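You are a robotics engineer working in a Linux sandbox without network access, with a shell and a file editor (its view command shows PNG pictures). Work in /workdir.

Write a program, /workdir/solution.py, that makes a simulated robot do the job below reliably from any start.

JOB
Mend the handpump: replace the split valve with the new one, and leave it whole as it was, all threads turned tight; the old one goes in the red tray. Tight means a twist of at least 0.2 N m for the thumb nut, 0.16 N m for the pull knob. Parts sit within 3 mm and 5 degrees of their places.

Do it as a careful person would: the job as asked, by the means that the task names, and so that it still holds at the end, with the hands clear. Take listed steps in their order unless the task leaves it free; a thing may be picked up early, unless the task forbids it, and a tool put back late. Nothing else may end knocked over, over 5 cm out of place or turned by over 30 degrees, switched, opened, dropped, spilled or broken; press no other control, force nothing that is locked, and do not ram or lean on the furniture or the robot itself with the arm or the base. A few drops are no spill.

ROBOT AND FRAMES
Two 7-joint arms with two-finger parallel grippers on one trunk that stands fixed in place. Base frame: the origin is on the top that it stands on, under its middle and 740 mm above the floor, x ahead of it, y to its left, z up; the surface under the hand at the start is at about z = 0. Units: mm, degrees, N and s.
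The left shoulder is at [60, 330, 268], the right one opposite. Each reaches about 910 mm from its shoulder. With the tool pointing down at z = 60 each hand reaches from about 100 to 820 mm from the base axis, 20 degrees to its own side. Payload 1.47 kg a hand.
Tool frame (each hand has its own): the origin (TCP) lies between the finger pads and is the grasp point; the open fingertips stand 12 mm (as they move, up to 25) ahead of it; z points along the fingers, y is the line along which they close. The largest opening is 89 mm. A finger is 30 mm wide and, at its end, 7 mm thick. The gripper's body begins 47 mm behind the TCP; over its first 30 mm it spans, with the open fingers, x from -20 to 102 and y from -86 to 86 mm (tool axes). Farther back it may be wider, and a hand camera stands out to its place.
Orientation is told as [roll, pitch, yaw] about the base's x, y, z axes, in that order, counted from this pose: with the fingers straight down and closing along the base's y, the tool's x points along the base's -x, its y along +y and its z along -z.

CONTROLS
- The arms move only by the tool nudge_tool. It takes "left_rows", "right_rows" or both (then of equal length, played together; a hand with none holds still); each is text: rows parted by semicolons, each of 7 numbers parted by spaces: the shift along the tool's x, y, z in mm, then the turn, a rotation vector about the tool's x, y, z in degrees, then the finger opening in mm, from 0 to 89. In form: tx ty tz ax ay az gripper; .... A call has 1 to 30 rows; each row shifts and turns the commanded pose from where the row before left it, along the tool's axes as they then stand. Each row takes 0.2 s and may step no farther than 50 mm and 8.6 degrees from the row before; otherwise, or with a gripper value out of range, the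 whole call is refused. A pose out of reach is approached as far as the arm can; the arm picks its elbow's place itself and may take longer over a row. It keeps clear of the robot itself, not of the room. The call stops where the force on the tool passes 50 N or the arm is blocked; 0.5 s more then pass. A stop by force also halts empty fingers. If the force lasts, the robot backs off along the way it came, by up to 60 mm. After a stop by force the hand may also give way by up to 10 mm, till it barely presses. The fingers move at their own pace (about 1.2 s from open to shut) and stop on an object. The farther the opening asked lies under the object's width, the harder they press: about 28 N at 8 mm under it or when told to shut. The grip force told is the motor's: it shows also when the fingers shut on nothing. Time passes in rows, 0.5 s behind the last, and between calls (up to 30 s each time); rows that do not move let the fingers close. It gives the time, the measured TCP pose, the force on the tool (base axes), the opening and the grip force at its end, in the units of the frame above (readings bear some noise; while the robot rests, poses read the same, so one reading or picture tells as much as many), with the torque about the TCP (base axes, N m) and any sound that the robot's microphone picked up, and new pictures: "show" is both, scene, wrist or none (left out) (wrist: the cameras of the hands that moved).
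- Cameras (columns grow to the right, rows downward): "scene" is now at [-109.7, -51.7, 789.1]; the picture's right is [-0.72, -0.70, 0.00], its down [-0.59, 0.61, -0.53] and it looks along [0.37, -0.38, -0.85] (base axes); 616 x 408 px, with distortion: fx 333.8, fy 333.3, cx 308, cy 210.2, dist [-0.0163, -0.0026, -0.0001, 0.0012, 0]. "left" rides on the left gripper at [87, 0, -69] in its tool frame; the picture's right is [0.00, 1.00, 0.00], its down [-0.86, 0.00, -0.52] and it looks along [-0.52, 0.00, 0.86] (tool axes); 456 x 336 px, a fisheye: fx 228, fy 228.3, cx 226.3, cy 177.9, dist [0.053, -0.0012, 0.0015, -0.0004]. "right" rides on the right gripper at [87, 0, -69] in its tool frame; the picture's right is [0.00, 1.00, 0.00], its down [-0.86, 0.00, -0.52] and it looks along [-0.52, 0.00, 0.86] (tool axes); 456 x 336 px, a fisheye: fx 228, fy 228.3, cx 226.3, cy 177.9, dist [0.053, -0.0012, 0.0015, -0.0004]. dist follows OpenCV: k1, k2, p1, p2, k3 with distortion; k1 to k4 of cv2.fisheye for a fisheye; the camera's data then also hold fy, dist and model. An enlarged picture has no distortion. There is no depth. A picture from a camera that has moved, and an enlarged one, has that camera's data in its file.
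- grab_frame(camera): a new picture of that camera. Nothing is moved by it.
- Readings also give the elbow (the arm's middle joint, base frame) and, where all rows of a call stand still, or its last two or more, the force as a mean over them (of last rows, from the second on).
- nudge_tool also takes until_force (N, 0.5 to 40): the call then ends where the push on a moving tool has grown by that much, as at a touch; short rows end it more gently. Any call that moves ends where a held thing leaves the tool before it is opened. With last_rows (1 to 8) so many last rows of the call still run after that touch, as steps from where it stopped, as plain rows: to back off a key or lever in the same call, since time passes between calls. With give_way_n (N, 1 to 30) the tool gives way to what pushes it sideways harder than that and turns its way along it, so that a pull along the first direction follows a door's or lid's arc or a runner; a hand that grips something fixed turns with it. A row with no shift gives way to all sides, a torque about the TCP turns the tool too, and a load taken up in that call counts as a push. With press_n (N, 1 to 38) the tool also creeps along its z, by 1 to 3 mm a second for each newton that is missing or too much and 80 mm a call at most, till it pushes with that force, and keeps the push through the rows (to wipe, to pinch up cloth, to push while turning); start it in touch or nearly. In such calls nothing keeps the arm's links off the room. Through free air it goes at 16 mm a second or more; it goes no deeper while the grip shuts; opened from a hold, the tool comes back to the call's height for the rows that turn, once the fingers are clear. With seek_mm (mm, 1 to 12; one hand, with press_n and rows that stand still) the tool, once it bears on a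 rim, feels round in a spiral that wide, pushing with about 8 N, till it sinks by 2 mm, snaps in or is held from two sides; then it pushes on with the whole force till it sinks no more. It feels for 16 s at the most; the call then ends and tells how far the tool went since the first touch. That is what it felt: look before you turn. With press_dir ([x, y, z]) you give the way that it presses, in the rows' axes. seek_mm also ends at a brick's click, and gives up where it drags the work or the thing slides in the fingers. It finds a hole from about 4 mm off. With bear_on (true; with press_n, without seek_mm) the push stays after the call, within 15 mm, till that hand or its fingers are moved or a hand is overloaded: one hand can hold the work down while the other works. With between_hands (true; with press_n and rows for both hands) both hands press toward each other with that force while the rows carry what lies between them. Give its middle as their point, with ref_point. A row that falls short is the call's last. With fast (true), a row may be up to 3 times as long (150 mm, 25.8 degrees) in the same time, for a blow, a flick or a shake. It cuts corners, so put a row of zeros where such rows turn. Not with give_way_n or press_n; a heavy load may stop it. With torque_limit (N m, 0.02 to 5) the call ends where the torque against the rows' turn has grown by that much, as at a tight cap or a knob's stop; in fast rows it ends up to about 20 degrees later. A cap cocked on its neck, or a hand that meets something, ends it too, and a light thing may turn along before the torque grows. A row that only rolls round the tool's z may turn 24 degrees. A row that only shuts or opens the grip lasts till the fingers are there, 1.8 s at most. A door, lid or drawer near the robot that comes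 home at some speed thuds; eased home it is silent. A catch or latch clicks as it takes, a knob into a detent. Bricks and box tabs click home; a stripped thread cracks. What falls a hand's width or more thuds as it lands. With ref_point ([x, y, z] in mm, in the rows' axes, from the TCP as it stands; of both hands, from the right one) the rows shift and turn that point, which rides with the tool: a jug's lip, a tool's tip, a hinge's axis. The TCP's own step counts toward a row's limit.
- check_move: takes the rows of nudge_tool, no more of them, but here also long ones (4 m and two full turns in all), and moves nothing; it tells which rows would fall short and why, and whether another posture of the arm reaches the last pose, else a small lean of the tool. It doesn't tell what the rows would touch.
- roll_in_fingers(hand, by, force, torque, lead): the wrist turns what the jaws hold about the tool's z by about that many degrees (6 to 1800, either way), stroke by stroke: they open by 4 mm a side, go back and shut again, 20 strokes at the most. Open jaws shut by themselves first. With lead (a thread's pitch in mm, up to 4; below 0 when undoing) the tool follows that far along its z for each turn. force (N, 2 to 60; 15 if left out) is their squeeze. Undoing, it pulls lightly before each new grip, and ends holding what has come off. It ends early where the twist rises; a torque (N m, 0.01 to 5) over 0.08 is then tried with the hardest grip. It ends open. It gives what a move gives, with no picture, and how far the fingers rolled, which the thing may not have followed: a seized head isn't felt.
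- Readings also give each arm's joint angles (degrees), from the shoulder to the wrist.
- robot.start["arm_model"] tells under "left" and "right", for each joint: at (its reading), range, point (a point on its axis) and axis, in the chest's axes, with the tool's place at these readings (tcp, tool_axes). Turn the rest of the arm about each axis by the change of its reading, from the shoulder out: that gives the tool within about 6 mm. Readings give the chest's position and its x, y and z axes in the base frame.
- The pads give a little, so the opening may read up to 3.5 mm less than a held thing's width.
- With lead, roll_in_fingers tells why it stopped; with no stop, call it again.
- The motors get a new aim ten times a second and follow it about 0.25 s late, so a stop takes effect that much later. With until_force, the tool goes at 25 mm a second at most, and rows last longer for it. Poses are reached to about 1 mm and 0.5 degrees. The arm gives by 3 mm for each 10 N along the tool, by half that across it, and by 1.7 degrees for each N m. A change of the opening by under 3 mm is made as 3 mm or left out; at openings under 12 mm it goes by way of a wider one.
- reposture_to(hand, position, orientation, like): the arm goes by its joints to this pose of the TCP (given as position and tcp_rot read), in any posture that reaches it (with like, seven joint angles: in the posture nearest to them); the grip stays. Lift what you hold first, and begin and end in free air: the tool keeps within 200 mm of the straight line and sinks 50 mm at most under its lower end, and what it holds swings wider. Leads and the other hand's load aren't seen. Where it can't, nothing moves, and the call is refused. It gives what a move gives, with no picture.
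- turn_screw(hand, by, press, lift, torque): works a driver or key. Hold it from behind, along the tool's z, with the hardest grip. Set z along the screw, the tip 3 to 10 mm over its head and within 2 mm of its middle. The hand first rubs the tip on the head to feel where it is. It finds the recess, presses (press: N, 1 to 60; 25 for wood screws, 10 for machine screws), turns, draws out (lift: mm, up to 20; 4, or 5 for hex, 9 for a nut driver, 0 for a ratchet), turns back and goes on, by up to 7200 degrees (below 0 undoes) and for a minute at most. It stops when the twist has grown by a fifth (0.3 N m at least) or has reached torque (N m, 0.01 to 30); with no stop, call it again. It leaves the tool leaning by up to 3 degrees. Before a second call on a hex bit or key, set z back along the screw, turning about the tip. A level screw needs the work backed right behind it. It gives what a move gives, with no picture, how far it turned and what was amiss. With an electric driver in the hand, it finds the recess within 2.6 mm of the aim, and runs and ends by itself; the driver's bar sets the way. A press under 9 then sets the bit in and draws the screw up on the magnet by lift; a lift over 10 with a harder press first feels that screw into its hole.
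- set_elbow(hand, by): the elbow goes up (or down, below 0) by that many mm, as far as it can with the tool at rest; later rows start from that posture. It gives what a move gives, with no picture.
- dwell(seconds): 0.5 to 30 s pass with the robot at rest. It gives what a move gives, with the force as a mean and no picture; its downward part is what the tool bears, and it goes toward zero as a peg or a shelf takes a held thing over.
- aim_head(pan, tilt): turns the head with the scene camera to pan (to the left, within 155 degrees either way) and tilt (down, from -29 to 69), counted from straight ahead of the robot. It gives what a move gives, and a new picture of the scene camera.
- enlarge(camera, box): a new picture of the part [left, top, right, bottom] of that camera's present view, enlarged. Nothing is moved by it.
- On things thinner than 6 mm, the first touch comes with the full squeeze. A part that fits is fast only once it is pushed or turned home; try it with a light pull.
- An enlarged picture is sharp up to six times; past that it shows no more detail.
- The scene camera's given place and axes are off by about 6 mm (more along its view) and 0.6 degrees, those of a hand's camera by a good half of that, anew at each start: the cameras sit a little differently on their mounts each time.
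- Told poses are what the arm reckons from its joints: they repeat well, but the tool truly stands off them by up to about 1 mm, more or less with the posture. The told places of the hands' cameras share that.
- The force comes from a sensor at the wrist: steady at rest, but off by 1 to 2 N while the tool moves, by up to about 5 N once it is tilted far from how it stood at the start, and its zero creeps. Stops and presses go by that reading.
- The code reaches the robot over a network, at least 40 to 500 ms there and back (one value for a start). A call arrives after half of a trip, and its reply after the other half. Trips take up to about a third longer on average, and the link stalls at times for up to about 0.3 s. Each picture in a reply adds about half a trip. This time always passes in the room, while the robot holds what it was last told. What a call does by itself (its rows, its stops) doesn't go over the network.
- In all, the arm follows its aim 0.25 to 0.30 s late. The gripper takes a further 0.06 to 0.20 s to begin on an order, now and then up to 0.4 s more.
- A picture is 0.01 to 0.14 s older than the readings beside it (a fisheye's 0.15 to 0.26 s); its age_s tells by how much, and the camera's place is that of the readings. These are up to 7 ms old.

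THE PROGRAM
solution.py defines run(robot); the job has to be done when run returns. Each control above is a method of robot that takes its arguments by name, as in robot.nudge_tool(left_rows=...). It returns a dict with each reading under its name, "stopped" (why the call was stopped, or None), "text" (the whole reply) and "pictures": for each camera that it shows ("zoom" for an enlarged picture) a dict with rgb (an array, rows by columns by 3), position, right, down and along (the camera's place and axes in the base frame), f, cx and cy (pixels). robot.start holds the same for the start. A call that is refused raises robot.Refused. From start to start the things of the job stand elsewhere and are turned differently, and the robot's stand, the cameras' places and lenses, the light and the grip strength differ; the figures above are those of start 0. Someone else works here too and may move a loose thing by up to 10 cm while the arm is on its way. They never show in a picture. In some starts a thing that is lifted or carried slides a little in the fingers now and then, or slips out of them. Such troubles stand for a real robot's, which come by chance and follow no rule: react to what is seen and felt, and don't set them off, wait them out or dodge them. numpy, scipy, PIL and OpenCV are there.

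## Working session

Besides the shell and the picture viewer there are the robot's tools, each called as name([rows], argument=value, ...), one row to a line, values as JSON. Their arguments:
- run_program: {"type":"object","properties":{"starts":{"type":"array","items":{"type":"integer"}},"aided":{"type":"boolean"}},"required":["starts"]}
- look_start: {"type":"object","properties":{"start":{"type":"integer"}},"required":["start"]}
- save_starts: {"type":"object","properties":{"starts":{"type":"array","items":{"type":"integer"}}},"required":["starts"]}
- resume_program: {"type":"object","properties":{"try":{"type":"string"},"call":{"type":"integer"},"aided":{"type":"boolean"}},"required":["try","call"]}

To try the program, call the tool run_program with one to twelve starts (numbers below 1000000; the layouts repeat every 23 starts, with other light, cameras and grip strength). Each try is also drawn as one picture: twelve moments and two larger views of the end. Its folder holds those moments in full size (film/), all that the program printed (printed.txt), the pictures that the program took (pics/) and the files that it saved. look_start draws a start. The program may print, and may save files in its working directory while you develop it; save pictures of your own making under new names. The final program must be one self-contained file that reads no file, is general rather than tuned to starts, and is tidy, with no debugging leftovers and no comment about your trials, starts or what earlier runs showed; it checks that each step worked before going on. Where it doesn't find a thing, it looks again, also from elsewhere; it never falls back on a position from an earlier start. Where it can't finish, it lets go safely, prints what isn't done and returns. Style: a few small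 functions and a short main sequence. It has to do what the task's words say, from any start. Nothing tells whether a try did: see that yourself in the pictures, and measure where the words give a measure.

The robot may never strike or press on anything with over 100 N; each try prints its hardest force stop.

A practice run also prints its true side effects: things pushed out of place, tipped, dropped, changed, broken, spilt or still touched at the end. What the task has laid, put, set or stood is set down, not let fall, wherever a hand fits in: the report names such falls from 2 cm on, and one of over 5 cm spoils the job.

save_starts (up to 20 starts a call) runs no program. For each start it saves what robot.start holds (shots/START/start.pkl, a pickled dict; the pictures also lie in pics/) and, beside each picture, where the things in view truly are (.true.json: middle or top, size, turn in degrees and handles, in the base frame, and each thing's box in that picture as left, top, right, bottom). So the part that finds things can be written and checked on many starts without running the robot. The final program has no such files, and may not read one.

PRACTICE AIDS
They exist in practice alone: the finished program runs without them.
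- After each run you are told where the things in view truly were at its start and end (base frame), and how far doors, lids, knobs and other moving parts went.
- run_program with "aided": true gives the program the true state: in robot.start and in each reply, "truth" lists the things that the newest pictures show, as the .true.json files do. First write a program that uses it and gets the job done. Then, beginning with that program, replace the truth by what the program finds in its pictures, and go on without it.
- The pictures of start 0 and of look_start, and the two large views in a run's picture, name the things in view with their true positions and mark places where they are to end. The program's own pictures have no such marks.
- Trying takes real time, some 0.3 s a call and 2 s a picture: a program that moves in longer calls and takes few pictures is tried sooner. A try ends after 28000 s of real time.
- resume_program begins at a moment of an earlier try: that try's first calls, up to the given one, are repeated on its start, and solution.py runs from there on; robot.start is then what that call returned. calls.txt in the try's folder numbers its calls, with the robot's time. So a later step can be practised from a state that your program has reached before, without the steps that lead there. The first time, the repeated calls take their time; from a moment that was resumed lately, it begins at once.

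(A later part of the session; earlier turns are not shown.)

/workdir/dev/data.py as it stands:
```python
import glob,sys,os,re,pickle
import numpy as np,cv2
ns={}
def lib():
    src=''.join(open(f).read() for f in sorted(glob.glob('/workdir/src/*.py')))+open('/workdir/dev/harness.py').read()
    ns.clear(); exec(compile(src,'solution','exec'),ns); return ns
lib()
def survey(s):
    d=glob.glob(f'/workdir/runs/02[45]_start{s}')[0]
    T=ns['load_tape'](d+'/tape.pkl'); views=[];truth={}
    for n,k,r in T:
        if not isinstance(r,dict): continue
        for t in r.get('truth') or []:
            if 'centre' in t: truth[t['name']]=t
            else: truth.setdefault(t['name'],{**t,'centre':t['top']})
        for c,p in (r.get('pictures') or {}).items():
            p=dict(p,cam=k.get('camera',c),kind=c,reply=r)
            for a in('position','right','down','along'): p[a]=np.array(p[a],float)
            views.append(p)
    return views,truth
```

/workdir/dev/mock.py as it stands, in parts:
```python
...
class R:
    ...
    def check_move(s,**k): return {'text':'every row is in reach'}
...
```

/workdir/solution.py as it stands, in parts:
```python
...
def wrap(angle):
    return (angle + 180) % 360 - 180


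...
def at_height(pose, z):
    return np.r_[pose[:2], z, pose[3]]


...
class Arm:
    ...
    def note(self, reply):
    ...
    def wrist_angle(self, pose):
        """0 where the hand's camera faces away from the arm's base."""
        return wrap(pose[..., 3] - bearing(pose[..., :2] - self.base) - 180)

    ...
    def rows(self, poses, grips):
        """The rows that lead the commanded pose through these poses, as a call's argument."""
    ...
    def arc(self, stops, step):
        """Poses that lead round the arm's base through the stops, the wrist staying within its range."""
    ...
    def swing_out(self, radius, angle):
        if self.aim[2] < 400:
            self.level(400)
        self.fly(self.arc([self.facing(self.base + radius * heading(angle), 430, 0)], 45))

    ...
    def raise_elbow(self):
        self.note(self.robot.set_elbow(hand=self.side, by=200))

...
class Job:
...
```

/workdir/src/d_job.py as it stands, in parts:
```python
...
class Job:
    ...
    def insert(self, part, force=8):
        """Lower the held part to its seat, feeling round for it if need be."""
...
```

```bash
cd /workdir; cat dev/harness.py; echo -----; cat dev/log.py; echo -----; cat mk2.sh lg.sh; echo -----; cat dev/mock.py; echo ----; cat dev/tp.py dev/allow.py dev/pic.py dev/ed.py; ls; ls runs 2>/dev/null | tail -5
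```

```text
# ==== development harness ====
import pickle, time, os
class Tape:
    """records every call; can replay the first N calls of an earlier tape"""
    def __init__(s, robot, replay=None):
        s._r=robot; s.log=[]; s.old=[]; s.truth={}; s.t=0
        s.Refused=getattr(robot,'Refused',Exception)
        if replay:
            path,n=replay
            s.old=load_tape(path); s.old=s.old if n is None else s.old[:n+1]
            s.start=s.old[0][2]
        else: s.start=dict(robot.start)
        s.f=open('tape.pkl','wb') if robot is not None else None
        s._keep('start',{},s.start)
    def _keep(s,name,k,r):
        s.log.append(name)
        if isinstance(r,dict):
            s.t=r.get('t',s.t)
            if r.get('truth') is not None: s.last_truth=r['truth']
        if s.f:
            if isinstance(r,dict) and r.get('pictures'):
                r=dict(r); r['pictures']={c:{**p,'rgb':cv2.imencode('.png',p['rgb'])[1].tobytes()} for c,p in r['pictures'].items()}
            pickle.dump((name,k,r),s.f); s.f.flush()
    def __getattr__(s,name):
        def call(**k):
            i=len(s.log)
            if i<len(s.old):
                n,k0,r=s.old[i]
                if n!=name: raise SystemError(f'replay differs at call {i}: {n} vs {name}')
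            else:
                if s._r is None: raise EOFError('tape ended')
                try: r=getattr(s._r,name)(**k)
                except s._r.Refused as e: r='refused:'+str(e)
            s._keep(name,k,r)
            if isinstance(r,str): raise s.Refused(r)
            return r
        return call
def load_tape(path):
    out=[]
    with open(path,'rb') as f:
        while True:
            try: n,k,r=pickle.load(f)
            except EOFError: return out
            if isinstance(r,dict) and r.get('pictures'):
                for p in r['pictures'].values(): p['rgb']=cv2.imdecode(np.frombuffer(p['rgb'],np.uint8),1)
            out.append((n,k,r))
-----
# ---- development logging
REPLAY=None
_run=run
TAPE=None
def _truth(name):
    key={'first':'thumb nut','secon':'thumb nut','head':'pull knob','barre':'pump barrel','split':'split valve','new v':'new valve'}[name[:5]]
    return [t for t in getattr(TAPE,'last_truth',[]) if t['name']==key]
def _p(*a):
    print('%6.1f #%d'%(TAPE.t,len(TAPE.log)-1),*[np.round(x,2 if np.abs(x).max()<2 else 1) if isinstance(x,(np.ndarray,float)) else x for x in a],file=LOG,flush=True)
def _hook(cls,name,after):
    f=getattr(cls,name)
    def g(self,*a,**k):
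        try: r=f(self,*a,**k)
        except Trouble as e:
            _p('!!',name,e); raise
        after(self,r,*a,**k); return r
    setattr(cls,name,g)
_fr=find_rings
LAST={}
def find_rings(view,guess,rings,reach,cell,taken=()):
    r=_fr(view,guess,rings,reach,cell,taken); LAST['r']=r
    if reach>8 and reach!=18: _p('   rings',len(rings),reach,r[0],r[0]-guess[:2],round(float(r[1]),2))
    return r
def _loc(s,r,part,*a):
    ts=[t for t in _truth(part.name) if 'centre' in t]
    if ts:
        t=min(ts,key=lambda t:apart(t['centre'],part.place)); _p('locate',part.name,part.place,'err',part.place[:2]-t['centre'][:2],'yaw',round(wrap(part.yaw)),t['yaw'],'tilt',t['tilt'])
    else: _p('locate',part.name,part.place)
_hook(Job,'locate',_loc)
_hook(Job,'measure_pump',lambda s,r:_p('pump',s.arm.side,s.pump.place,float(s.pump.yaw),'mount',s.mount,[p.grips for p in(*s.nuts,s.head,s.barrel)]))
_hook(Job,'measure_pump',lambda s,r:s.robot.aim_head(pan=float(bearing(s.pump.place[:2]+(110,0))),tilt=62))
_hook(Job,'trust_feel',lambda s,r:_p('felt',s.pump.place,float(s.pump.yaw),s.bias))
_hook(Job,'rest',lambda s,r,a:_p('rest',a.side,a.pose))
_hook(Job,'locate_tray',lambda s,r:_p('tray',s.tray.place,s.tray.yaw))
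_hook(Job,'take',lambda s,r,p:_p('took',p.name,s.arm.pose,'w',s.arm.width,'shift',float(s.held_shift),'F',s.arm.force))
_lg=Job.let_go
def _let(s,z):
    _p('let go',s.held.name,s.arm.pose,'dz',float(s.arm.pose[2]-z-s.held.hold),'w',s.arm.width,'F',s.arm.force,'phi',round(s.arm.wrist_angle(s.arm.pose))); _lg(s,z)
Job.let_go=_let
_hook(Job,'stroke',lambda s,r,n,sense,*a,**k:_p('  stroke',sense,float(n.place[2]),'yaw',round(wrap(s.arm.pose[3]-s.pump.yaw-n.grips[0])),'F',s.arm.force,'T',float(s.arm.twist),'w',s.arm.width,'STOP' if r else ''))
_hook(Job,'gauge',lambda s,r,n:_p(' gauge',n.name,round(float(n.place[2]-NUT_HOME),2),float(n.home)))
_hook(Job,'thread_head',lambda s,r,n:_p(' thread_head',r,s.arm.pose[:2]-n.seat[:2]))
_hook(Job,'wind',lambda s,r,*a:_p(' wind',a,r,float(s.arm.twist),float(s.arm.pose[3])))
_hook(Job,'travel',lambda s,r,g:_p(' travel',g,'J',np.round(s.arm.joints)))
_hook(Arm,'feel',lambda s,r,g,f,*a:_p('  feel',float(g[2]),f,r,float(s.pose[2]),'F',s.force) if r or f<6 else 0)
_hook(Arm,'bears',lambda s,r:_p('  bears',float(r)))
_hook(Arm,'seek',lambda s,r:_p(' SEEK',s.pose))
_note=Arm.note
def _n(s,r):
    x=[l for l in r.get('text','').split('\n') if l and not l.startswith(('t:','left_','right_','chest','head pan','left joints','right joints','stops so far')) and 'the torque grew' not in l and 'the force on the tool changed' not in l and not l.endswith('can: row 1')]
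    if x and TAPE and len(TAPE.log)>1: _p('   >',' / '.join(x)[:260])
    return _note(s,r)
Arm.note=_n
def run(robot):
    global TAPE,LOG
    LOG=open('log.txt','w'); TAPE=Tape(robot,REPLAY); T=time.time()
    _run(TAPE); print('sim',round(TAPE.t),'real',round(time.time()-T),'calls',len(TAPE.log))
-----
#!/bin/bash
# usage: mk2.sh extra.py  -> solution.py = src/*.py + harness + extra
cat src/*.py dev/harness.py "$@" > solution.py
#!/bin/bash
# usage: lg.sh RUNFOLDER [pattern to drop]
grep -v "${2:-stroke\|travel}" runs/$1/log.txt | grep -v "> stops so far: [0-9]*\(, the hardest at [0-9]* N\)\?$" | cut -c1-210
-----
from data import *
globals().update(ns)
import pickle,types
B=pickle.load(open('/workdir/dev/benches.pkl','rb'))
start=load_tape('/workdir/runs/027_start6/tape.pkl')[0][2]
class R:
    Refused=KeyError
    def __init__(s): s.start=start; s.r={k:v for k,v in start.items() if k not in('pictures','truth')}; s.r.update(stopped=None,text=''); s.nz={}; s.on={}; s.n=0
    def check_move(s,**k): return {'text':'every row is in reach'}
    def set_elbow(s,**k): return dict(s.r)
    def nudge_tool(s,right_rows=None,left_rows=None,**o):
        s.n+=1
        r=s.r; r['stopped']=None; p=np.array(r['right_position'],float); A=tool_axes(*r['right_tcp_rot']); held=job.held
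        for row in right_rows.split(';'):
            v=np.array(row.split(),float); assert np.linalg.norm(v[:3])<=50 and np.linalg.norm(v[3:6])<=24,row
            p=p+A@v[:3]; A=A@Rotation.from_rotvec(v[3:6],degrees=True).as_matrix()
            near=[n for n in job.nuts if apart(p,n.seat)<5]; floor=-99
            if held: floor=held.hold+(held.seat[2] if apart(p,held.seat)<8 else 0)
            elif near and abs(v[6]-14)<.1: floor=s.nz.get(near[0].name,147)+41.5
            r['right_width']=v[6]+10 if any(abs(v[6]-(q.width-10))<.01 for q in(*job.nuts,job.head,job.barrel,job.new_valve)) else v[6]
            if near and not held and r['right_width']==24.5: s.nz[near[0].name]=float(np.clip(s.nz.get(near[0].name,147)-v[5]/360*1.25,147,154.5))
            r['right_ft_torque']=[0,0,.35*(held is job.head or bool(near) and s.nz.get(near[0].name)==147)]
            if o.get('torque_limit') and r['right_ft_torque'][2]: r['stopped']='torque'
            if p[2]<floor:
                p[2]=floor
                if o: r['stopped']='touch'; break
        r['right_position']=p; r['right_tcp_rot']=Rotation.from_matrix(A@np.diag([-1.,1,-1])).as_euler('xyz',degrees=True)
        r['right_contact_force']=[0,0,-9*(held is job.head and p[2]>held.hold+5+43*(apart(p,held.seat)<8))]
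        return dict(r)
robot=R(); job=Job(robot)
def survey():
    s=6; b=job.bench=Bench.__new__(Bench); b.__dict__.update(B[s]); b.cells=plane(XS,YS,0); T=b.T
    for th,n in ((job.pump,'pull knob'),(job.tray,'red tray'),(job.new_valve,'new valve')): th.place=np.r_[T[n]['centre'][:2],0]; th.yaw=T[n]['yaw']
    job.pump.yaw=45; b.things=[job.pump,job.tray,job.new_valve]; job.idle,job.arm=job.arms
    job.set_seats(np.r_[job.pump.place[:2],job.pump.yaw])
    for p in (*job.nuts,job.head,job.barrel,job.old_valve,job.new_valve): job.check_grips(p)
    for p in (*job.nuts,job.head,job.barrel,job.old_valve): p.place=p.seat.copy(); p.yaw=45; p.untouched=True; b.things.append(p)
    job.kept_free.place=np.r_[job.berth(job.head)[:2],0]; b.things.append(job.kept_free)
job.survey=survey; job.locate=lambda *a:0; job.locate_tray=lambda:0; job.close_up=lambda *a:0
ns['ear_holes']=lambda v,g,z:g+(1,2,.3); ns['Job']=lambda r:job
run(robot); print(robot.n,robot.nz)
----
import sys,glob; sys.path.insert(0,'/workdir/dev')
from data import *
d=glob.glob('/workdir/runs/'+sys.argv[1])[0]; a,b=int(sys.argv[2]),int(sys.argv[3]); side=sys.argv[4] if len(sys.argv)>4 else 'right'
for i,(n,k,r) in enumerate(ns['load_tape'](d+'/tape.pkl')):
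    if a<=i<=b:
        if isinstance(r,dict) and side+'_position' in r:
            rows=k.get(side+'_rows','')
            print(i,n[:5],len(rows.split(';')),{x:y for x,y in k.items() if 'rows' not in x},r['t'],r[side+'_position'],r[side+'_tcp_rot'],'F',r[side+'_contact_force'],'T',r[side+'_ft_torque'][2],'w',r[side+'_width'],(r['stopped'] or '')[:70])
        else: print(i,n,str(r.get('text') if isinstance(r,dict) else r)[:200].replace('\n',' '))
import sys,glob,re; sys.path.insert(0,'/workdir/dev')
from data import *
d=sys.argv[1]; a,b=int(sys.argv[2]),int(sys.argv[3]); side=sys.argv[4] if len(sys.argv)>4 else 'right'
for i,(n,k,r) in enumerate(ns['load_tape']('/workdir/runs/'+d+'/tape.pkl')):
    if a<=i<=b and isinstance(r,dict) and side+'_position' in r:
        print(i,n[:5],len(k.get(side+'_rows','').split(';')),r['t'],r[side+'_position'],r[side+'_tcp_rot'][2],'F',r[side+'_contact_force'],np.round(r[side+'_joint angles']).astype(int),re.findall(r'z of: (.*)',r['text']),(r['stopped'] or '')[:50])
import sys; sys.path.insert(0,'/workdir/dev')
from data import *
# usage: pic.py COLS SIZE run:call[,call] ...
cols,size=int(sys.argv[1]),int(sys.argv[2]); ims=[]
for a in sys.argv[3:]:
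    d,idx=a.split(':'); T=ns['load_tape']('/workdir/runs/'+d+'/tape.pkl')
    for i in idx.split(','):
        p=list(T[int(i)][2]['pictures'].values())[0]['rgb']; k=size/max(p.shape[:2])
        im=np.zeros((size,size,3),np.uint8); q=cv2.resize(p,None,fx=k,fy=k)[:size,:size]; im[:q.shape[0],:q.shape[1]]=q
        ims.append(cv2.putText(im,d[9:]+':'+i,(3,16),0,.55,(255,255,0),1))
while len(ims)%cols: ims.append(ims[0]*0)
cv2.imwrite('/workdir/view/a.png',np.vstack([np.hstack(ims[i:i+cols]) for i in range(0,len(ims),cols)])[...,::-1])
def sub(f,*pairs):
    f='/workdir/'+f; s=open(f).read()
    for a,b in zip(pairs[::2],pairs[1::2]):
        assert s.count(a)==1,(f,a,s.count(a)); s=s.replace(a,b)
    open(f,'w').write(s)
def between(f,a,b,new):
    """replace from a up to (not including) b"""
    f='/workdir/'+f; s=open(f).read(); assert s.count(a)==1,(a,s.count(a)); i=s.index(a); j=s.index(b,i+1) if b else len(s)
    open(f,'w').write(s[:i]+new+s[j:])
dev
lg.sh
lib_show.py
mk.sh
mk2.sh
mont.py
pics
runs
shots
solution.py
src
src_old1
start0
t1.py
view
028_start36
028_start38
028_start41
028_start43
028_start44
```

```bash
cd /workdir; ./lg.sh 028_start43 "stroke\|feel \|bears\|rings" | head -80; echo ....; ./lg.sh 028_start24 "stroke\|feel \|bears\|rings" | head -90
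```

```text
  51.2 #26 rest right [  60.9 -690.2  430.4   90.2]
  65.4 #30  travel [117.6 -27.2 270.   -0.8] J [  81.  -22.   -0.  132.   -0.   70. -100.]
  71.7 #35  travel [117.6 -27.2 270.   99.2] J [ 65. -23.  13. 132.   6.  70.  -5.]
  79.5 #41  travel [117.6 -27.2 270.  199.2] J [ 66. -23.  13. 132.   5.  71.  95.]
  79.5 #61 pump left [119.9 -29.4   0. ] 90.4 mount [-0.1  0.7  5.7 -0.2  0.3  0.2] [[0], [0], [90, -90], [33, -33]]
 102.6 #66  travel [222.5 -34.9 105.  134. ] J [ 66.  -2.   0. 142.   0.  40.  20.]
 102.6 #68 locate new valve [226.6 -38.9   0. ] err [-0.4   0.08] yaw -135 -136.0 tilt 0
 119.6 #76  travel [119.6  22.5 203.5  90.4] J [ 80. -30.  -1. 149.  -1.  61. -10.]
 136.4 #86  gauge first thumb nut 0.0 188.0
 294.2 #144 took first thumb nut [119.5  21.4 207.8 130.3] w 25.2 shift 1.1 F [ 0.6 -0.4 -0.6]
 308.4 #148  travel [288.  76.  46. 120.] J [ 64.  -2. -16. 155.  -1.  27. -11.]
 313.6 #150 let go first thumb nut [288.8  76.3  32.1 119.7] dz 1.1 w 25.2 F [ 0.2 -0.2  0. ] phi -12
 332.7 #159  travel [120.2 -81.4 203.5  90.4] J [ 76.  -9.   6. 130.   1.  58.  -8.]
 346.0 #166  gauge second thumb nut 0.0 188.1
 505.6 #224 took second thumb nut [119.3 -82.8 208.2 130.3] w 25.2 shift 0.53 F [ 0.3 -0.1 -0.6]
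 509.7 #227    > heard: thud / stopped in row 12 (left hand): the held thing left the tool; the commanded pose is now the measured one
 509.7 #227 !! travel the arm was stopped: stopped in row 12 (left hand): the held thing left the tool; the commanded pose is now the measured one
 527.5 #234  travel [ 292.4 -104.8  101.   118.1] J [ 59.  14.   3. 121.  -1.  44.   1.]
 532.8 #239  travel [ 292.4 -104.8  340.   118.1] J [57.  3.  5. 95. -0. 82.  0.]
 547.6 #245  travel [ 256.5 -106.2  101.   114.3] J [ 63.  12.   3. 125.  -1.  43.   1.]
 547.6 #247 locate second thumb nut [ 256.5 -105.5    0. ] err [0.47 0.45] yaw 90 76.0 tilt 0
 556.7 #252  travel [ 256.5 -105.5   61.    90.4] J [ 60.  17.   6. 126.  -3.  37. -22.]
 566.1 #257 took second thumb nut [ 256.  -105.5   46.3   90. ] w 24.5 shift 0.25 F [ 0.3 -0.4 -0.4]
 574.0 #261  travel [ 300. -104.   46.  120.] J [ 61.  21.   0. 123.  -0.  36.   1.]
 579.6 #263 let go second thumb nut [ 300.  -103.9   31.4  119.9] dz 0.4 w 23.5 F [ 0.1 -0.1 -0.1] phi 1
 587.0 #267 felt [119.7 -30.3   0. ] 90.0 [-0.14 -0.88  0.  ]
 601.5 #274  travel [119.7 -30.3 238.  180. ] J [ 65. -21.  14. 135.   6.  65.  76.]
 622.4 #284 took head [119.4 -29.9 350.6 179.6] w 39.2 shift -0.35 F [ 0.2 -0.1 -8.3]
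 635.0 #288  travel [300. 208. 180. 180.] J [ 49. -42. -21. 158. -16.  62.  40.]
 646.0 #293 let go head [300.1 208.1 166.7 180. ] dz 1.7 w 39.5 F [ 0.1 -0.2 -8.3] phi 27
 667.9 #302  travel [119.7 -30.3 134.  123. ] J [ 78. -12.   2. 146.   0.  46.  23.]
 676.1 #306 took barrel [120.1 -31.1 119.4 123. ] w 52.0 shift 0.06 F [ 0.2 -0.3 -2.7]
 688.9 #310  travel [ 276. -188.   91.  120.] J [ 72.  26.  -4. 105.   2.  49.   6.]
 694.6 #312 let go barrel [ 275.7 -187.5   76.2  119.6] dz 0.2 w 52.0 F [ 0.  -0.3 -1.7] phi 7
 716.1 #321  travel [119.7 -30.3  89.  123. ] J [ 78.  -6.   3. 149.   0.  37.  23.]
 724.2 #325 took split valve [119.3 -29.8  75.4 122.9] w 15.5 shift -0.46 F [ 0.  -0.1 -0.7]
 729.4 #328  travel [120.5 144.7 260.  108.1] J [ 79. -61.  -4. 155.  -4.  85.   5.]
 729.4 #329 tray [126.6 139.    0. ] 140
 742.6 #333  travel [126.6 139.   54.  140. ] J [ 58. -39.  21. 181.  22.  38.  18.]
 758.2 #338  travel [324.   4.  50. 120.] J [ 40.   8.  11. 139.  -3.  33.  -7.]
 768.6 #343  travel [228.  64.  50.  90.] J [ 44.  -9.  14. 160.   4.  29. -35.]
 774.8 #345 let go split valve [227.9  63.2  36.2  89.8] dz 1.2 w 15.5 F [-0.1  0.   0.6] phi -32
 790.7 #353  travel [227.9  62.7 105.  182.1] J [ 36. -20.  23. 158.  12.  41.  51.]
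 790.7 #355 locate split valve [226.8  62.5   0. ] err [-0.2  -0.45] yaw 57 59.0 tilt 0
 803.9 #360  travel [226.8  62.5  65.   90.3] J [ 54. -11.   5. 160.   2.  31. -33.]
 815.5 #367 took split valve [227.1  63.   50.   90.2] w 15.5 shift 0.15 F [-0.1 -0.1 -0.7]
 820.4 #370  travel [126.6 139.  260.  109.2] J [ 54. -60.  11. 154.   9.  85. -12.]
 820.4 #371 tray [126.8 138.7   0. ] 140
 833.9 #375  travel [126.8 138.7  54.  140. ] J [ 56. -39.  24. 181.  25.  38.  16.]
 845.1 #380  travel [228.  64.  50.  90.] J [ 49. -10.   9. 160.   4.  29. -35.]
 851.2 #382 let go split valve [228.6  63.2  39.9  89.9] dz 4.9 w 15.5 F [-0.1  0.2  0.8] phi -32
 867.2 #390  travel [228.6  63.4 105.  182.3] J [ 48. -18.  10. 158.   5.  41.  56.]
 867.2 #392 locate split valve [227.4  63.2   0. ] err [-0.56 -0.82] yaw 57 61.0 tilt 0
 880.4 #397  travel [227.4  63.2  65.   90. ] J [ 64. -11.  -7. 160.  -2.  31. -30.]
 888.6 #401 took split valve [226.6  63.   50.6  89.8] w 15.5 shift 0.28 F [-0.2  0.1 -0.7]
 893.4 #404  travel [126.8 138.7 260.  109.2] J [ 64. -58.   5. 154.   4.  84.  -5.]
 893.4 #405 tray [126.7 138.4   0. ] 140
 906.6 #409  travel [126.7 138.4  54.  140. ] J [ 59. -38.  20. 181.  20.  37.  18.]
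 917.8 #414  travel [228.  64.  50.  90.] J [ 49.  -9.   9. 160.   3.  29. -34.]
 932.8 #419  travel [ 240. -128.   50.  120.] J [ 51.  20.  18. 123. -10.  37.  15.]
 938.4 #421 let go split valve [ 239.7 -129.3   39.2  119.8] dz 4.2 w 15.5 F [-0.2  0.3  0.6] phi 8
 946.9 #425  travel [ 239.5 -128.4  430.   111.4] J [48.  8. 23. 75. -3. 98.  2.]
....
  55.5 #25 rest left [ 60.9 690.1 429.9 -90.1]
  70.5 #29  travel [ 251.5 -274.9  270.    96.1] J [-29. -68.  26. 151.  24.  94.  67.]
  77.1 #34  travel [ 251.5 -274.9  270.   196.1] J [  2. -60.   9. 153.   7.  86. -10.]
  83.7 #39  travel [ 251.5 -274.9  270.   296.1] J [ 35. -60. -12. 153. -10.  87. -87.]
  83.7 #59 pump right [ 246.8 -276.3    0. ] 315.0 mount [ 1.1  1.5 -5.4  0.2 -0.1 -0. ] [[180], [180], [-90], [147, -147]]
 111.6 #64  travel [ 370.9 -378.4  105.   111.2] J [-21. -19.  13. 158.   6.  41.  55.]
 111.6 #66 locate new valve [ 367.7 -387.3    0. ] err [-1.31  0.71] yaw -60 -61.0 tilt 0
 129.7 #74  travel [ 283.6 -313.1  203.5  495. ] J [-10. -54.  12. 161.  10.  72.  40.]
 145.1 #82  gauge first thumb nut 0.0 187.1
 307.8 #140 took first thumb nut [ 284.  -312.2  208.7  175. ] w 25.2 shift 0.36 F [ 0.3 -0.4 -1. ]
 322.9 #144  travel [ 468. -404.   46.  180.] J [ -1.   9.  -9. 140.   2.  30. -12.]
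 328.5 #146 let go first thumb nut [ 468.4 -403.8   32.5 -179.8] dz 1.5 w 25.2 F [-0.1 -0.1  0.2] phi 10
 351.5 #155  travel [ 210.  -239.5  203.5  495. ] J [  4. -72.  20. 166.  19.  85.  54.]
 365.8 #162  gauge second thumb nut -0.0 187.4
 529.4 #220 took second thumb nut [ 210.4 -239.4  208.4  174.9] w 25.2 shift 0.44 F [ 0.2 -0.2 -1.1]
 545.9 #224  travel [ 396. -512.   46.  150.] J [ -6.   5. -22. 147.   4.  29.  -2.]
 551.2 #226 let go second thumb nut [ 396.1 -511.3   32.4  150. ] dz 1.4 w 25.2 F [ 0.  -0.4  0.2] phi -2
 558.7 #230 felt [ 247.1 -275.9    0. ] -44.9 [0.33 0.46 0.  ]
 574.4 #237  travel [ 247.1 -275.9  238.  -134.9] J [ 21. -61.  -4. 159.  -3.  82. -25.]
 595.9 #247 took head [ 247.4 -275.8  350.2 -134.5] w 39.6 shift 0.15 F [ 0.2 -0.4 -8.7]
 613.7 #251  travel [ 540.  -296.   180.  -134.9] J [ 16.   6. -12. 119.   2.  56. -42.]
 621.2 #254 let go head [ 540.5 -295.7  166.3 -135. ] dz 1.3 w 39.6 F [ 0.3 -0.6 -7.9] phi 41
 647.8 #263  travel [ 247.1 -275.9  134.   102.1] J [  2. -60.  16. 175.  15.  65.  82.]
 660.0 #270 took barrel [ 247.6 -275.8  119.4  102.2] w 52.0 shift 0.06 F [ 0.1 -0.5 -2.9]
 674.9 #274  travel [ 480. -488.   91.  150.] J [ -6.   8. -15. 132.   4.  40.   7.]
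 680.7 #276 let go barrel [ 480.7 -488.1   76.5  150. ] dz 0.5 w 52.0 F [ 0.  -0.3 -2.5] phi -9
 706.7 #285  travel [ 247.1 -275.9   89.   102.1] J [  3. -53.  20. 180.  20.  53.  81.]
 719.4 #292 took split valve [ 247.1 -275.9   74.4  102.1] w 15.6 shift 0.47 F [-0.1 -0.4 -1. ]
 727.2 #296  travel [ 249.2 -473.4  260.   142.8] J [-19. -52. -13. 151. -10.  80.  12.]
 727.2 #297 tray [ 246.1 -475.     0. ] 90
 739.6 #301  travel [ 246.1 -475.    54.   140. ] J [-22. -27. -21. 175. -18.  32.  14.]
 744.8 #303 let go split valve [ 246.3 -475.1   42.2  139.8] dz 3.2 w 15.6 F [-0.4 -0.1  0.4] phi -2
 752.5 #308  travel [ 246.1 -475.   260.   142.1] J [-20. -52. -13. 151. -10.  80.  12.]
 752.5 #309 tray [ 246.1 -474.8    0. ] 90
 772.4 #316  travel [ 367.7 -387.3  105.   109.5] J [-21. -19.  12. 158.   6.  41.  56.]
 772.4 #318 locate new valve [ 368.2 -386.9    0. ] err [-0.77  1.13] yaw -60 -61.0 tilt 0
 781.3 #323  travel [ 368.2 -386.9   65.    87. ] J [-25. -12.  16. 160.   6.  31.  78.]
 793.5 #330 took new valve [ 368.2 -387.    50.2   87.3] w 15.6 shift 0.04 F [ 0.  -0.5 -0.7]
 808.1 #333  travel [ 247.2 -275.9   79.   102.1] J [  2. -51.  23. 181.  23.  50.  79.]
 830.8 #339    > right hand out of reach, approached as far as the arm can: row 1, 2, 3 (row 1: the arm would meet the robot's body; short by 0.0 mm and 0.0 degrees)
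 830.8 #339 !! seek the arm was stopped: out of reach
 850.0 #344  travel [ 384. -596.   50.  150.] J [-12.  11. -26. 139.  10.  32. -17.]
 854.6 #346 let go new valve [ 384.4 -595.9   41.   149.9] dz 6.0 w 15.6 F [-0.1 -0.7  0.2] phi 9
 864.9 #353  travel [ 384.4 -595.9  105.   140.7] J [-11.   2. -29. 137.   1.  41.  -1.]
 864.9 #355 locate new valve [ 384.7 -595.8    0. ] err [-0.29  1.15] yaw -1 -2.0 tilt 0
 874.2 #361  travel [ 384.7 -595.8   65.   146. ] J [-12.   8. -28. 139.   6.  34. -10.]
 882.7 #365 took new valve [ 384.7 -595.8   49.9  146. ] w 15.6 shift -0.31 F [ 0.  -0.4 -0.7]
 898.6 #368  travel [ 247.1 -275.6   79.   102.1] J [  2. -51.  24. 181.  24.  50.  79.]
 916.0 #376 let go new valve [ 247.6 -275.6   59.3  102.1] dz 0.3 w 15.6 F [-0.4 -0.4  0. ] phi -94
 930.8 #383  travel [ 247.7 -275.9  129.   136.1] J [ 22. -58.  -7. 176.  -7.  62.  66.]
 938.2 #388  travel [ 247.7 -275.9  340.   196.1] J [ 45. -59. -14. 140. -12.  98.  20.]
 953.9 #394  travel [ 242.2 -277.3  105.   156.1] J [ 26. -58. -14. 179. -14.  59.  49.]
 965.3 #400  travel [ 247.7 -275.9  340.   296.1] J [ 32. -57.  -8. 140.  -7.  97. -90.]
 974.6 #405  travel [ 247.7 -275.9  340.    96.1] J [-40. -67.  24. 138.  24. 106.  61.]
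 974.6 #407 !! locate the new valve is not seen
 999.8 #415  travel [ 242.2 -277.3  105.   156.1] J [ -7. -62.  32. 178.  31.  64.  18.]
1006.6 #420  travel [ 242.2 -277.3  340.   196.1] J [ -2. -58.   9. 140.   8.  98. -12.]
1022.5 #426  travel [ 242.6 -277.3  105.   156.1] J [ -7. -61.  31. 178.  30.  63.  18.]
1032.0 #431  travel [ 242.2 -277.3  340.   296.1] J [ 34. -58.  -9. 140.  -8.  97. -88.]
1041.2 #436  travel [ 242.2 -277.3  340.    96.1] J [-38. -68.  23. 139.  22. 106.  62.]
1041.2 #438 !! locate the new valve is not seen
1041.2 #438 !! take the new valve is not seen
1066.5 #446  travel [ 242.6 -277.3  105.   156.1] J [ -7. -61.  31. 178.  30.  63.  18.]
1073.3 #451  travel [ 242.6 -277.3  340.   196.1] J [ -2. -58.   9. 141.   8.  97. -12.]
1088.8 #457  travel [ 242.6 -277.4  105.   156.1] J [ -7. -61.  31. 178.  30.  63.  18.]
1098.3 #462  travel [ 242.6 -277.3  340.   296.1] J [ 34. -58.  -9. 140.  -8.  98. -88.]
1107.5 #467  travel [ 242.6 -277.3  340.    96.1] J [-38. -68.  24. 138.  22. 106.  61.]
1107.5 #469 !! locate the new valve is not seen
1107.5 #469 !! take the new valve is not seen
1118.3 #473  travel [ 242.2 -277.   430.   196.2] J [ -2. -50.   7. 122.   6. 108. -11.]
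```

```bash
cd /workdir; python3 dev/allow.py 028_start43 329 338 left; python3 dev/allow.py 028_start24 330 340; python3 dev/allow.py 028_start24 366 377; python3 - <<'E'
import sys; sys.path.insert(0,'/workdir/dev')
from data import *
T=ns['load_tape']('/workdir/runs/028_start43/tape.pkl')
for i in (333,334,335): print(T[i][1]); print(T[i][2]['text']); print()
m=T[0][2]['arm_model']['right']; print(m)
E
```

```text
332 nudge 7 733.3 [126.2, 139.1, 260.1] 140.0 F [0.0, -0.3, -0.4] [ 69 -58   1 154   1  84  29] ['[280.0, -230.0]'] 
333 nudge 23 742.6 [126.3, 138.5, 53.6] 139.8 F [0.5, -0.1, -0.2] [ 58 -39  21 181  22  38  18] ['[200.0, -10.0]'] 
334 nudge 16 746.8 [126.1, 138.9, 50.3] 139.9 F [0.1, 0.0, -0.4] [ 58 -38  23 181  23  37  17] ['[190.0, 0.0]'] 
337 nudge 17 752.0 [324.6, 3.5, 185.7] 119.8 F [-0.1, 0.1, -0.7] [ 40  -7  10 132   1  55 -10] ['[160.0, -190.0]'] 
338 nudge 15 758.2 [323.5, 3.2, 57.8] 119.8 F [-0.5, 0.2, -0.3] [ 40   8  11 139  -3  33  -7] ['[170.0, -190.0]'] 
330 nudge 6 793.5 [368.2, -387.0, 50.2] 87.3 F [0.0, -0.5, -0.7] [-26  -8  16 161   5  27  79] ['[100.0, -260.0]'] 
332 nudge 18 798.6 [246.3, -276.3, 279.2] 102.0 F [-0.2, -0.4, -0.7] [-10 -62  15 151  14  91  75] ['[120.0, -360.0]'] 
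333 nudge 23 808.1 [247.1, -276.4, 78.4] 102.0 F [0.1, -0.5, -0.8] [  2 -51  23 181  23  50  79] ['[10.0, -260.0]'] 
334 nudge 1 809.3 [247.4, -276.3, 78.8] 102.0 F [0.0, -0.5, -0.8] [  2 -51  23 181  23  50  79] ['[10.0, -260.0]'] 
335 nudge 1 810.5 [247.3, -276.3, 78.8] 102.0 F [-0.1, -0.3, -0.8] [  2 -51  23 181  23  50  79] ['[10.0, -310.0]'] 
336 nudge 1 811.8 [246.6, -276.0, 79.4] 102.0 F [0.1, -0.4, -0.8] [  1 -50  23 180  23  50  79] ['[10.0, -310.0]'] 
337 nudge 1 813.0 [247.0, -275.7, 79.2] 102.2 F [0.2, -0.4, -0.9] [  2 -50  23 180  23  50  79] ['[10.0, -260.0]'] 
338 nudge 19 817.8 [247.5, -275.7, 72.8] 102.2 F [0.0, -0.7, -0.6] [  2 -48  24 181  24  48  79] ['[0.0, -250.0]'] 
339 nudge 3 830.8 [247.5, -275.7, 72.8] 102.2 F [0.1, -0.5, -0.8] [  2 -48  24 181  24  48  79] ['[0.0, -250.0]'] 
367 nudge 26 889.4 [246.8, -275.3, 279.4] 102.1 F [0.3, -0.6, -0.7] [ -5 -62  12 151  11  90  79] ['[130.0, -360.0]'] 
368 nudge 23 898.6 [246.6, -276.0, 79.2] 102.2 F [-0.1, -0.4, -0.9] [  2 -51  24 181  24  50  79] ['[10.0, -260.0]'] 
369 nudge 1 899.8 [246.7, -276.1, 79.0] 102.2 F [-0.1, -0.3, -1.0] [  2 -51  24 181  24  50  79] ['[10.0, -260.0]'] 
370 nudge 1 901.1 [246.7, -276.1, 79.0] 102.2 F [-0.2, -0.4, -0.8] [  2 -51  24 181  24  50  79] ['[10.0, -260.0]'] 
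371 nudge 1 902.3 [247.4, -275.4, 78.8] 102.2 F [0.0, -0.6, -0.7] [  2 -51  24 181  24  50  79] ['[10.0, -310.0]'] 
372 nudge 1 903.5 [247.3, -275.7, 79.3] 102.2 F [-0.3, -0.5, -0.7] [  1 -51  23 180  24  50  79] ['[10.0, -310.0]'] 
373 nudge 19 910.2 [246.9, -275.3, 59.3] 102.1 F [-0.5, -0.4, 0.2] [ 59 -66 -64 178 -63  67 135] ['[60.0, -320.0]'] stopped in row 17 (right hand): the force on the t
374 nudge 6 912.2 [247.6, -275.2, 59.3] 102.1 F [-0.6, -0.4, 0.6] [ 59 -66 -64 177 -63  67 134] ['[60.0, -320.0]'] stopped in row 5 (right hand): the force on the to
375 nudge 6 914.1 [247.2, -275.7, 59.3] 102.1 F [-0.5, -0.3, 0.0] [ 59 -66 -64 178 -63  67 134] ['[60.0, -320.0]'] stopped in row 5 (right hand): the force on the to
376 nudge 6 916.0 [247.6, -275.6, 59.3] 102.1 F [-0.4, -0.4, 0.0] [ 59 -65 -64 178 -63  66 134] ['[60.0, -320.0]'] stopped in row 4 (right hand): the force on the to
377 nudge 2 917.9 [247.5, -275.7, 59.2] 102.1 F [-0.1, -0.6, -0.3] [ 58 -66 -64 178 -63  66 134] ['[60.0, -320.0]'] 
{'left_rows': '0.006 0.002 3.418 -0.050 0.050 -0.000 6.000; 0.006 -0.002 6.836 0.000 0.000 0.000 6.000; 0.009 -0.003 9.765 0.000 0.000 0.000 6.000; 0.009 -0.003 9.765 0.000 0.000 0.000 6.000; 0.009 -0.003 9.765 0.000 0.000 0.000 6.000; 0.009 -0.003 9.765 0.000 0.000 0.000 6.000; 0.009 -0.003 9.765 0.000 0.000 0.000 6.000; 0.009 -0.003 9.765 0.000 0.000 0.000 6.000; 0.009 -0.003 9.765 0.000 0.000 0.000 6.000; 0.009 -0.003 9.765 0.000 0.000 0.000 6.000; 0.009 -0.003 9.765 0.000 0.000 0.000 6.000; 0.009 -0.003 9.765 0.000 0.000 0.000 6.000; 0.009 -0.003 9.765 0.000 0.000 0.000 6.000; 0.009 -0.003 9.765 0.000 0.000 0.000 6.000; 0.009 -0.003 9.765 0.000 0.000 0.000 6.000; 0.009 -0.003 9.765 0.000 0.000 0.000 6.000; 0.009 -0.003 9.765 0.000 0.000 0.000 6.000; 0.009 -0.003 9.765 0.000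 0.000 0.000 6.000; 0.009 -0.003 9.765 0.000 0.000 0.000 6.000; 0.009 -0.003 9.765 0.000 0.000 0.000 6.000; 0.009 -0.003 9.765 0.000 0.000 0.000 6.000; 0.006 -0.002 6.836 0.000 0.000 0.000 6.000; 0.003 -0.001 3.418 0.000 0.000 0.000 6.000', 'until_force': 6}
t: 742.6
left_position: [126.3, 138.5, 53.6]
left_tcp_rot: [-0.1, 0.0, 139.8]
left_contact_force: [0.5, -0.1, -0.2]
left_ft_torque: [0.01, 0.08, 0.0]
left_width: 15.5
left_finger_force: 26.3
left_joint angles: [58.3, -38.6, 21.3, 180.9, 21.6, 37.7, 17.7]
left_elbow: [-32.0, 443.0, 527.9]
right_position: [61.0, -690.3, 430.4]
right_tcp_rot: [0.4, -0.1, 90.2]
right_contact_force: [-0.3, -0.5, -0.1]
right_ft_torque: [0.09, -0.04, -0.01]
right_width: 88.8
right_finger_force: 0.0
right_joint angles: [-51.7, -22.6, -27.6, 102.5, -10.7, 97.9, 10.9]
right_elbow: [-1.9, -291.1, 556.0]
left joints allow a turn about the tool's z of: [200.0, -10.0]
chest position: [-0.1, 0.0, 267.9]
chest axes: [[1.0, 0.0, 0.0], [0.0, 1.0, 0.0], [0.0, 0.0, 1.0]]
head pan, tilt: [-7.3, 62.0]

{'left_rows': '0.000 0.000 0.496 0.000 0.000 0.000 6.000; 0.000 0.000 0.993 0.000 0.000 0.000 6.000; 0.000 0.000 1.418 0.000 0.000 0.000 6.000; 0.000 0.000 1.418 0.000 0.000 0.000 6.000; 0.000 0.000 1.418 0.000 0.000 0.000 6.000; 0.000 0.000 1.418 0.000 0.000 0.000 6.000; 0.000 0.000 1.418 0.000 0.000 0.000 6.000; 0.000 0.000 1.418 0.000 0.000 0.000 6.000; 0.000 0.000 1.418 0.000 0.000 0.000 6.000; 0.000 0.000 1.418 0.000 0.000 0.000 6.000; 0.000 0.000 1.418 0.000 0.000 0.000 6.000; 0.000 0.000 1.418 0.000 0.000 0.000 6.000; 0.000 0.000 1.418 0.000 0.000 0.000 6.000; 0.000 0.000 1.418 0.000 0.000 0.000 6.000; 0.000 0.000 0.993 0.000 0.000 0.000 6.000; 0.000 0.000 0.496 0.000 0.000 0.000 6.000', 'until_force': 4}
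t: 746.8
left_position: [126.1, 138.9, 50.3]
left_tcp_rot: [-0.1, -0.1, 139.9]
left_contact_force: [0.1, 0.0, -0.4]
left_ft_torque: [-0.01, 0.02, -0.01]
left_width: 15.5
left_finger_force: 26.2
left_joint angles: [57.6, -37.6, 22.8, 181.1, 23.2, 36.7, 16.9]
left_elbow: [-32.1, 438.2, 530.0]
right_position: [61.0, -690.3, 430.4]
right_tcp_rot: [0.4, -0.2, 90.2]
right_contact_force: [0.0, -0.5, 0.1]
right_ft_torque: [0.08, 0.01, 0.0]
right_width: 88.8
right_finger_force: 0.0
right_joint angles: [-51.7, -22.5, -27.6, 102.4, -10.7, 97.9, 10.9]
right_elbow: [-2.0, -291.1, 557.1]
left joints allow a turn about the tool's z of: [190.0, 0.0]
chest position: [-0.1, 0.0, 267.9]
chest axes: [[1.0, 0.0, 0.0], [0.0, 1.0, 0.0], [0.0, 0.0, 1.0]]
head pan, tilt: [-7.3, 62.0]

{'left_rows': '0.000 0.000 -131.000 0.000 0.000 0.000 6.000; 9.659 2.078 0.000 0.000 0.000 0.864 6.000; 19.658 3.059 0.000 0.000 0.000 1.728 6.000; 28.709 1.610 0.000 0.000 0.000 2.469 6.000; 29.123 -1.932 0.000 0.000 0.000 2.469 6.000; 29.139 -5.525 0.000 0.000 0.000 2.469 6.000; 28.751 -9.127 0.000 0.000 0.000 2.469 6.000; 27.958 -12.695 0.000 0.000 0.000 2.469 6.000; 26.766 -16.186 0.000 0.000 0.000 2.469 6.000; 17.725 -13.458 0.000 0.000 0.000 1.728 6.000; 8.470 -7.394 0.000 0.000 0.000 0.864 6.000; 0.000 -0.000 130.000 0.000 0.000 0.000 6.000'}
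every row is in reach

{'at': [68.64, -33.41, -27.45, 116.06, -14.73, 94.09, -135.99], 'range': [[-175.0, 175.0], [-116.0, 118.0], [-175.0, 175.0], [-3.0, 181.0], [-175.0, 175.0], [-95.0, 178.0], [-175.0, 175.0]], 'point': [[60.0, -330.0, 0.0], [60.0, -330.0, 0.0], [1.2, -480.3, 244.6], [37.9, -452.9, 270.3], [293.1, -233.0, 369.8], [293.1, -233.0, 369.8], [347.7, -180.1, 272.8]], 'axis': [[0.0, 0.0, 1.0], [-0.9313, 0.3643, 0.0], [-0.2006, -0.5128, 0.8347], [-0.6862, 0.6816, 0.2538], [0.7162, 0.6941, 0.0723], [-0.696, 0.7181, 0.0003], [0.0005, 0.0009, -1.0]], 'slides': [False, False, False, False, False, False, False], 'tcp': [347.8, -179.9, 123.1], 'tool_axes': [[-1.0, -0.0016, -0.0005], [-0.0016, 1.0, 0.0009], [0.0005, 0.0009, -1.0]]}
```

```bash
cd /workdir; ls runs | grep "start17\|start40\|start21\|start44"; d=$(ls -d runs/*start17 | tail -1); cat $d/printed.txt | head; ./lg.sh $(basename $d) "xxxx" | head -40; head -12 runs/028_start43/calls.txt | cut -c1-150; sed -n '330,336p' runs/028_start43/calls.txt | cut -c1-150; cat dev/data.py
```

```text
022_start17
023_start17
025_start17
025_start21
028_start44
right
1 1.0 s nudge_tool
2 7.3 s nudge_tool
3 8.5 s nudge_tool
4 13.2 s nudge_tool
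5 14.5 s set_elbow
6 14.9 s grab_frame
7 17.5 s nudge_tool
8 18.7 s set_elbow
9 19.1 s grab_frame
10 23.1 s nudge_tool
11 24.4 s set_elbow
12 24.8 s grab_frame
330 730.5 s check_move
331 731.0 s check_move
332 733.3 s nudge_tool
333 742.6 s nudge_tool
334 746.8 s nudge_tool
335 747.2 s check_move
336 747.6 s check_move
import glob,sys,os,re,pickle
import numpy as np,cv2
ns={}
def lib():
    src=''.join(open(f).read() for f in sorted(glob.glob('/workdir/src/*.py')))+open('/workdir/dev/harness.py').read()
    ns.clear(); exec(compile(src,'solution','exec'),ns); return ns
lib()
def survey(s):
    d=glob.glob(f'/workdir/runs/02[45]_start{s}')[0]
    T=ns['load_tape'](d+'/tape.pkl'); views=[];truth={}
    for n,k,r in T:
        if not isinstance(r,dict): continue
        for t in r.get('truth') or []:
            if 'centre' in t: truth[t['name']]=t
            else: truth.setdefault(t['name'],{**t,'centre':t['top']})
        for c,p in (r.get('pictures') or {}).items():
            p=dict(p,cam=k.get('camera',c),kind=c,reply=r)
            for a in('position','right','down','along'): p[a]=np.array(p[a],float)
            views.append(p)
    return views,truthgrep: runs/025_start17/log.txt: No such file or directory
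```

```bash
cd /workdir; ls runs/025_start17 runs/025_start17/film runs/025_start17/pics; cat runs/025_start17/calls.txt | tail -30; ls runs/025_start17/..| grep -i "025.*png" | head -3; python3 - <<'E'
import sys; sys.path.insert(0,'/workdir/dev')
from data import *
v,t=survey(17)
for k,x in t.items(): print(k,x.get('centre'),x.get('size'),x.get('yaw'))
E
```

```text
runs/025_start17:
calls.txt
film
film.png
pics
printed.txt
solution.py
tape.pkl

runs/025_start17/film:
00_0s.png
01_5s.png
02_20s.png
03_28s.png
04_33s.png
05_35s.png
06_43s.png
07_52s.png
08_57s.png
09_64s.png
10_84s.png
11_86s.png

runs/025_start17/pics:
000_left.json
000_left.png
000_right.json
000_right.png
000_scene.json
000_scene.png
004_left.json
004_left.png
006_left.json
006_left.png
009_left.json
009_left.png
015_right.json
015_right.png
017_right.json
017_right.png
020_right.json
020_right.png
022_right.json
022_right.png
024_scene.json
024_scene.png
025_scene.json
025_scene.png
026_scene.json
026_scene.png
032_right.json
032_right.png
034_right.json
034_right.png
035_zoom.json
035_zoom.png
040_right.json
040_right.png
041_zoom.json
041_zoom.png
046_right.json
046_right.png
047_zoom.json
047_zoom.png
052_right.json
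052_right.png
055_right.json
055_right.png
056_zoom.json
056_zoom.png
060_right.json
060_right.png
063_right.json
063_right.png
064_zoom.json
064_zoom.png
26 46.1 s set_elbow
27 46.1 s grab_frame
28 47.8 s nudge_tool
29 47.8 s grab_frame
30 47.9 s enlarge
31 48.0 s check_move
32 51.6 s nudge_tool
33 52.5 s nudge_tool
34 52.5 s grab_frame
35 52.6 s enlarge
36 52.7 s check_move
37 56.3 s nudge_tool
38 57.1 s nudge_tool
39 57.3 s grab_frame
40 57.4 s enlarge
41 58.8 s nudge_tool
42 58.9 s check_move
43 63.7 s nudge_tool
44 63.7 s grab_frame
45 72.5 s nudge_tool
46 72.6 s grab_frame
47 72.7 s enlarge
48 74.7 s nudge_tool
49 74.8 s check_move
50 76.8 s nudge_tool
51 76.9 s grab_frame
52 84.3 s nudge_tool
53 84.4 s grab_frame
54 84.5 s enlarge
55 86.3 s nudge_tool
new valve [180.0, -224.0, 10.0] [52.0, 52.0, 19.0] -152.0
pump barrel [64.0, -177.0, 62.0] [52.0, 52.0, 68.0] 45.0
spout head [79.0, -192.0, 111.0] [127.0, 103.0, 45.0] 45.0
red gasket [64.0, -177.0, 136.0] [59.0, 59.0, 5.0] 45.0
guide plate [64.0, -177.0, 151.0] [127.0, 60.0, 24.0] 45.0
thumb nut [100.0, -140.0, 155.0] [25.0, 25.0, 16.0] 45.0
pull knob [64.0, -177.0, 197.0] [40.0, 40.0, 47.0] 45.0
red tray [185.0, -52.0, 12.0] [120.0, 96.0, 24.0] 148.0
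leaflet [-266.0, -147.0, 133.0] [420.0, 193.0, 265.0] 34.0
```

look_start(start=17)

```text
t: 0.0
left_position: [316.4, -50.8, 381.6]
left_tcp_rot: [0.0, 0.0, 0.0]
left_contact_force: [-0.1, -0.1, 0.0]
left_ft_torque: [0.01, -0.02, 0.0]
left_width: 88.9
left_finger_force: 0.0
left_joint angles: [51.1, -2.8, 4.8, 94.9, 0.2, 88.0, -124.1]
left_elbow: [80.1, 298.0, 563.1]
right_position: [373.6, -528.9, 426.9]
right_tcp_rot: [0.0, 0.0, 0.1]
right_contact_force: [0.0, 0.0, 0.1]
right_ft_torque: [0.0, 0.01, 0.0]
right_width: 88.9
right_finger_force: 0.1
right_joint angles: [-57.1, -18.8, 18.9, 101.8, 6.0, 96.0, 141.5]
right_elbow: [49.0, -280.9, 561.0]
chest position: [0.0, -0.1, 268.0]
chest axes: [[1.0, 0.0002, 0.0], [-0.0002, 1.0, 0.0], [0.0, 0.0, 1.0]]
head pan, tilt: [-18.3, 70.3]
pictures: runs/029_start17/pics/000_scene.png, runs/029_start17/pics/000_right.png, runs/029_start17/pics/000_left.png
```

View /workdir/runs/029_start17/pics/000_scene.png

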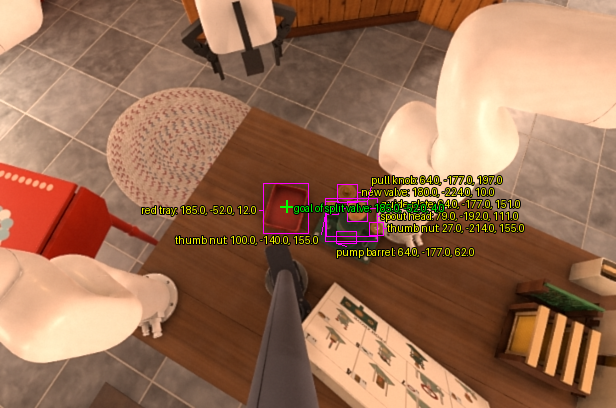

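View /workdir/runs/025_start17/film/08_57s.png

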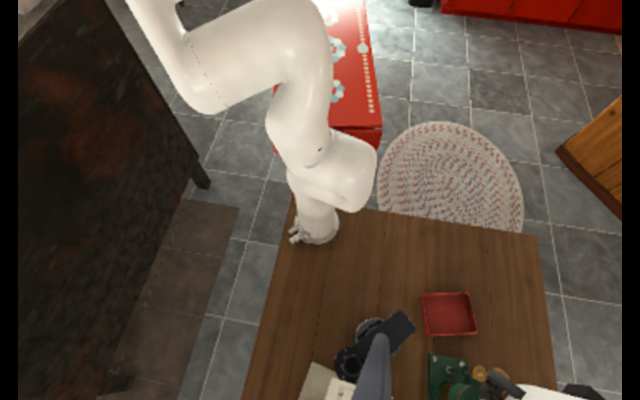

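```bash
cd /workdir; cp solution.py dev/solution_028.py; cat > dev/x1.py <<'E'
def run(robot):
    job=Job(robot); L,R=job.arms
    R.swing_out(420,-15); R.swing_out(360,-90); R.raise_elbow()
    L.swing_out(420,-50); L.raise_elbow()
    print('L',L.pose,L.joints)
    def ask(arm,pose,tag):
        way=arm.arc([at_height(pose,430)],35)
        t=robot.check_move(**arm.rows([*way[:-1:len(way)//25+1],way[-1],pose],[89]*40))['text']
        print(tag,np.round(pose),round(arm.wrist_angle(pose)),t[-330:].replace('\n',' / '))
    for tag,p,yaws in (('axis',(64,-177,59),(78,12,192,-102)),('near',(27,-214,178),(45,225)),('far',(101,-140,178),(45,225)),('knob',(64,-177,208),(135,-45)),('top',(64,-177,350),(135,-45))):
        for y in yaws: ask(L,np.r_[p,y].astype(float),tag)
    for sw in (30,-30,60,-60):
        j=L.joints.copy(); like=j+np.array([-sw*.8,0,sw,0,sw*.5,0,0])
        try:
            r=L.note(robot.reposture_to(hand='left',position=L.aim[:3].tolist(),orientation=[0,0,float(wrap(L.aim[3]))],like=like.tolist()))
            print('repost',sw,np.round(like),'->',L.joints,L.pose,r['left_elbow'],r['t'],r['stopped'],r['text'][-200:].replace('\n',' / '))
            ask(L,np.array([27,-214,178,45.]),' near'); ask(L,np.array([64,-177,59,78.]),' axis')
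        except robot.Refused as e: print('refused',sw,e)
        L.raise_elbow()
    L.swing_out(360,60); R.swing_out(330,0); R.raise_elbow()
    for tag,p,yaws in (('axis',(64,-177,59),(78,12,192,-102)),('near',(27,-214,178),(45,225)),('far',(101,-140,178),(45,225))):
        for y in yaws: ask(R,np.r_[p,y].astype(float),'R '+tag)
E
cat src/*.py dev/x1.py > solution.py
```

```text
(no output)
```

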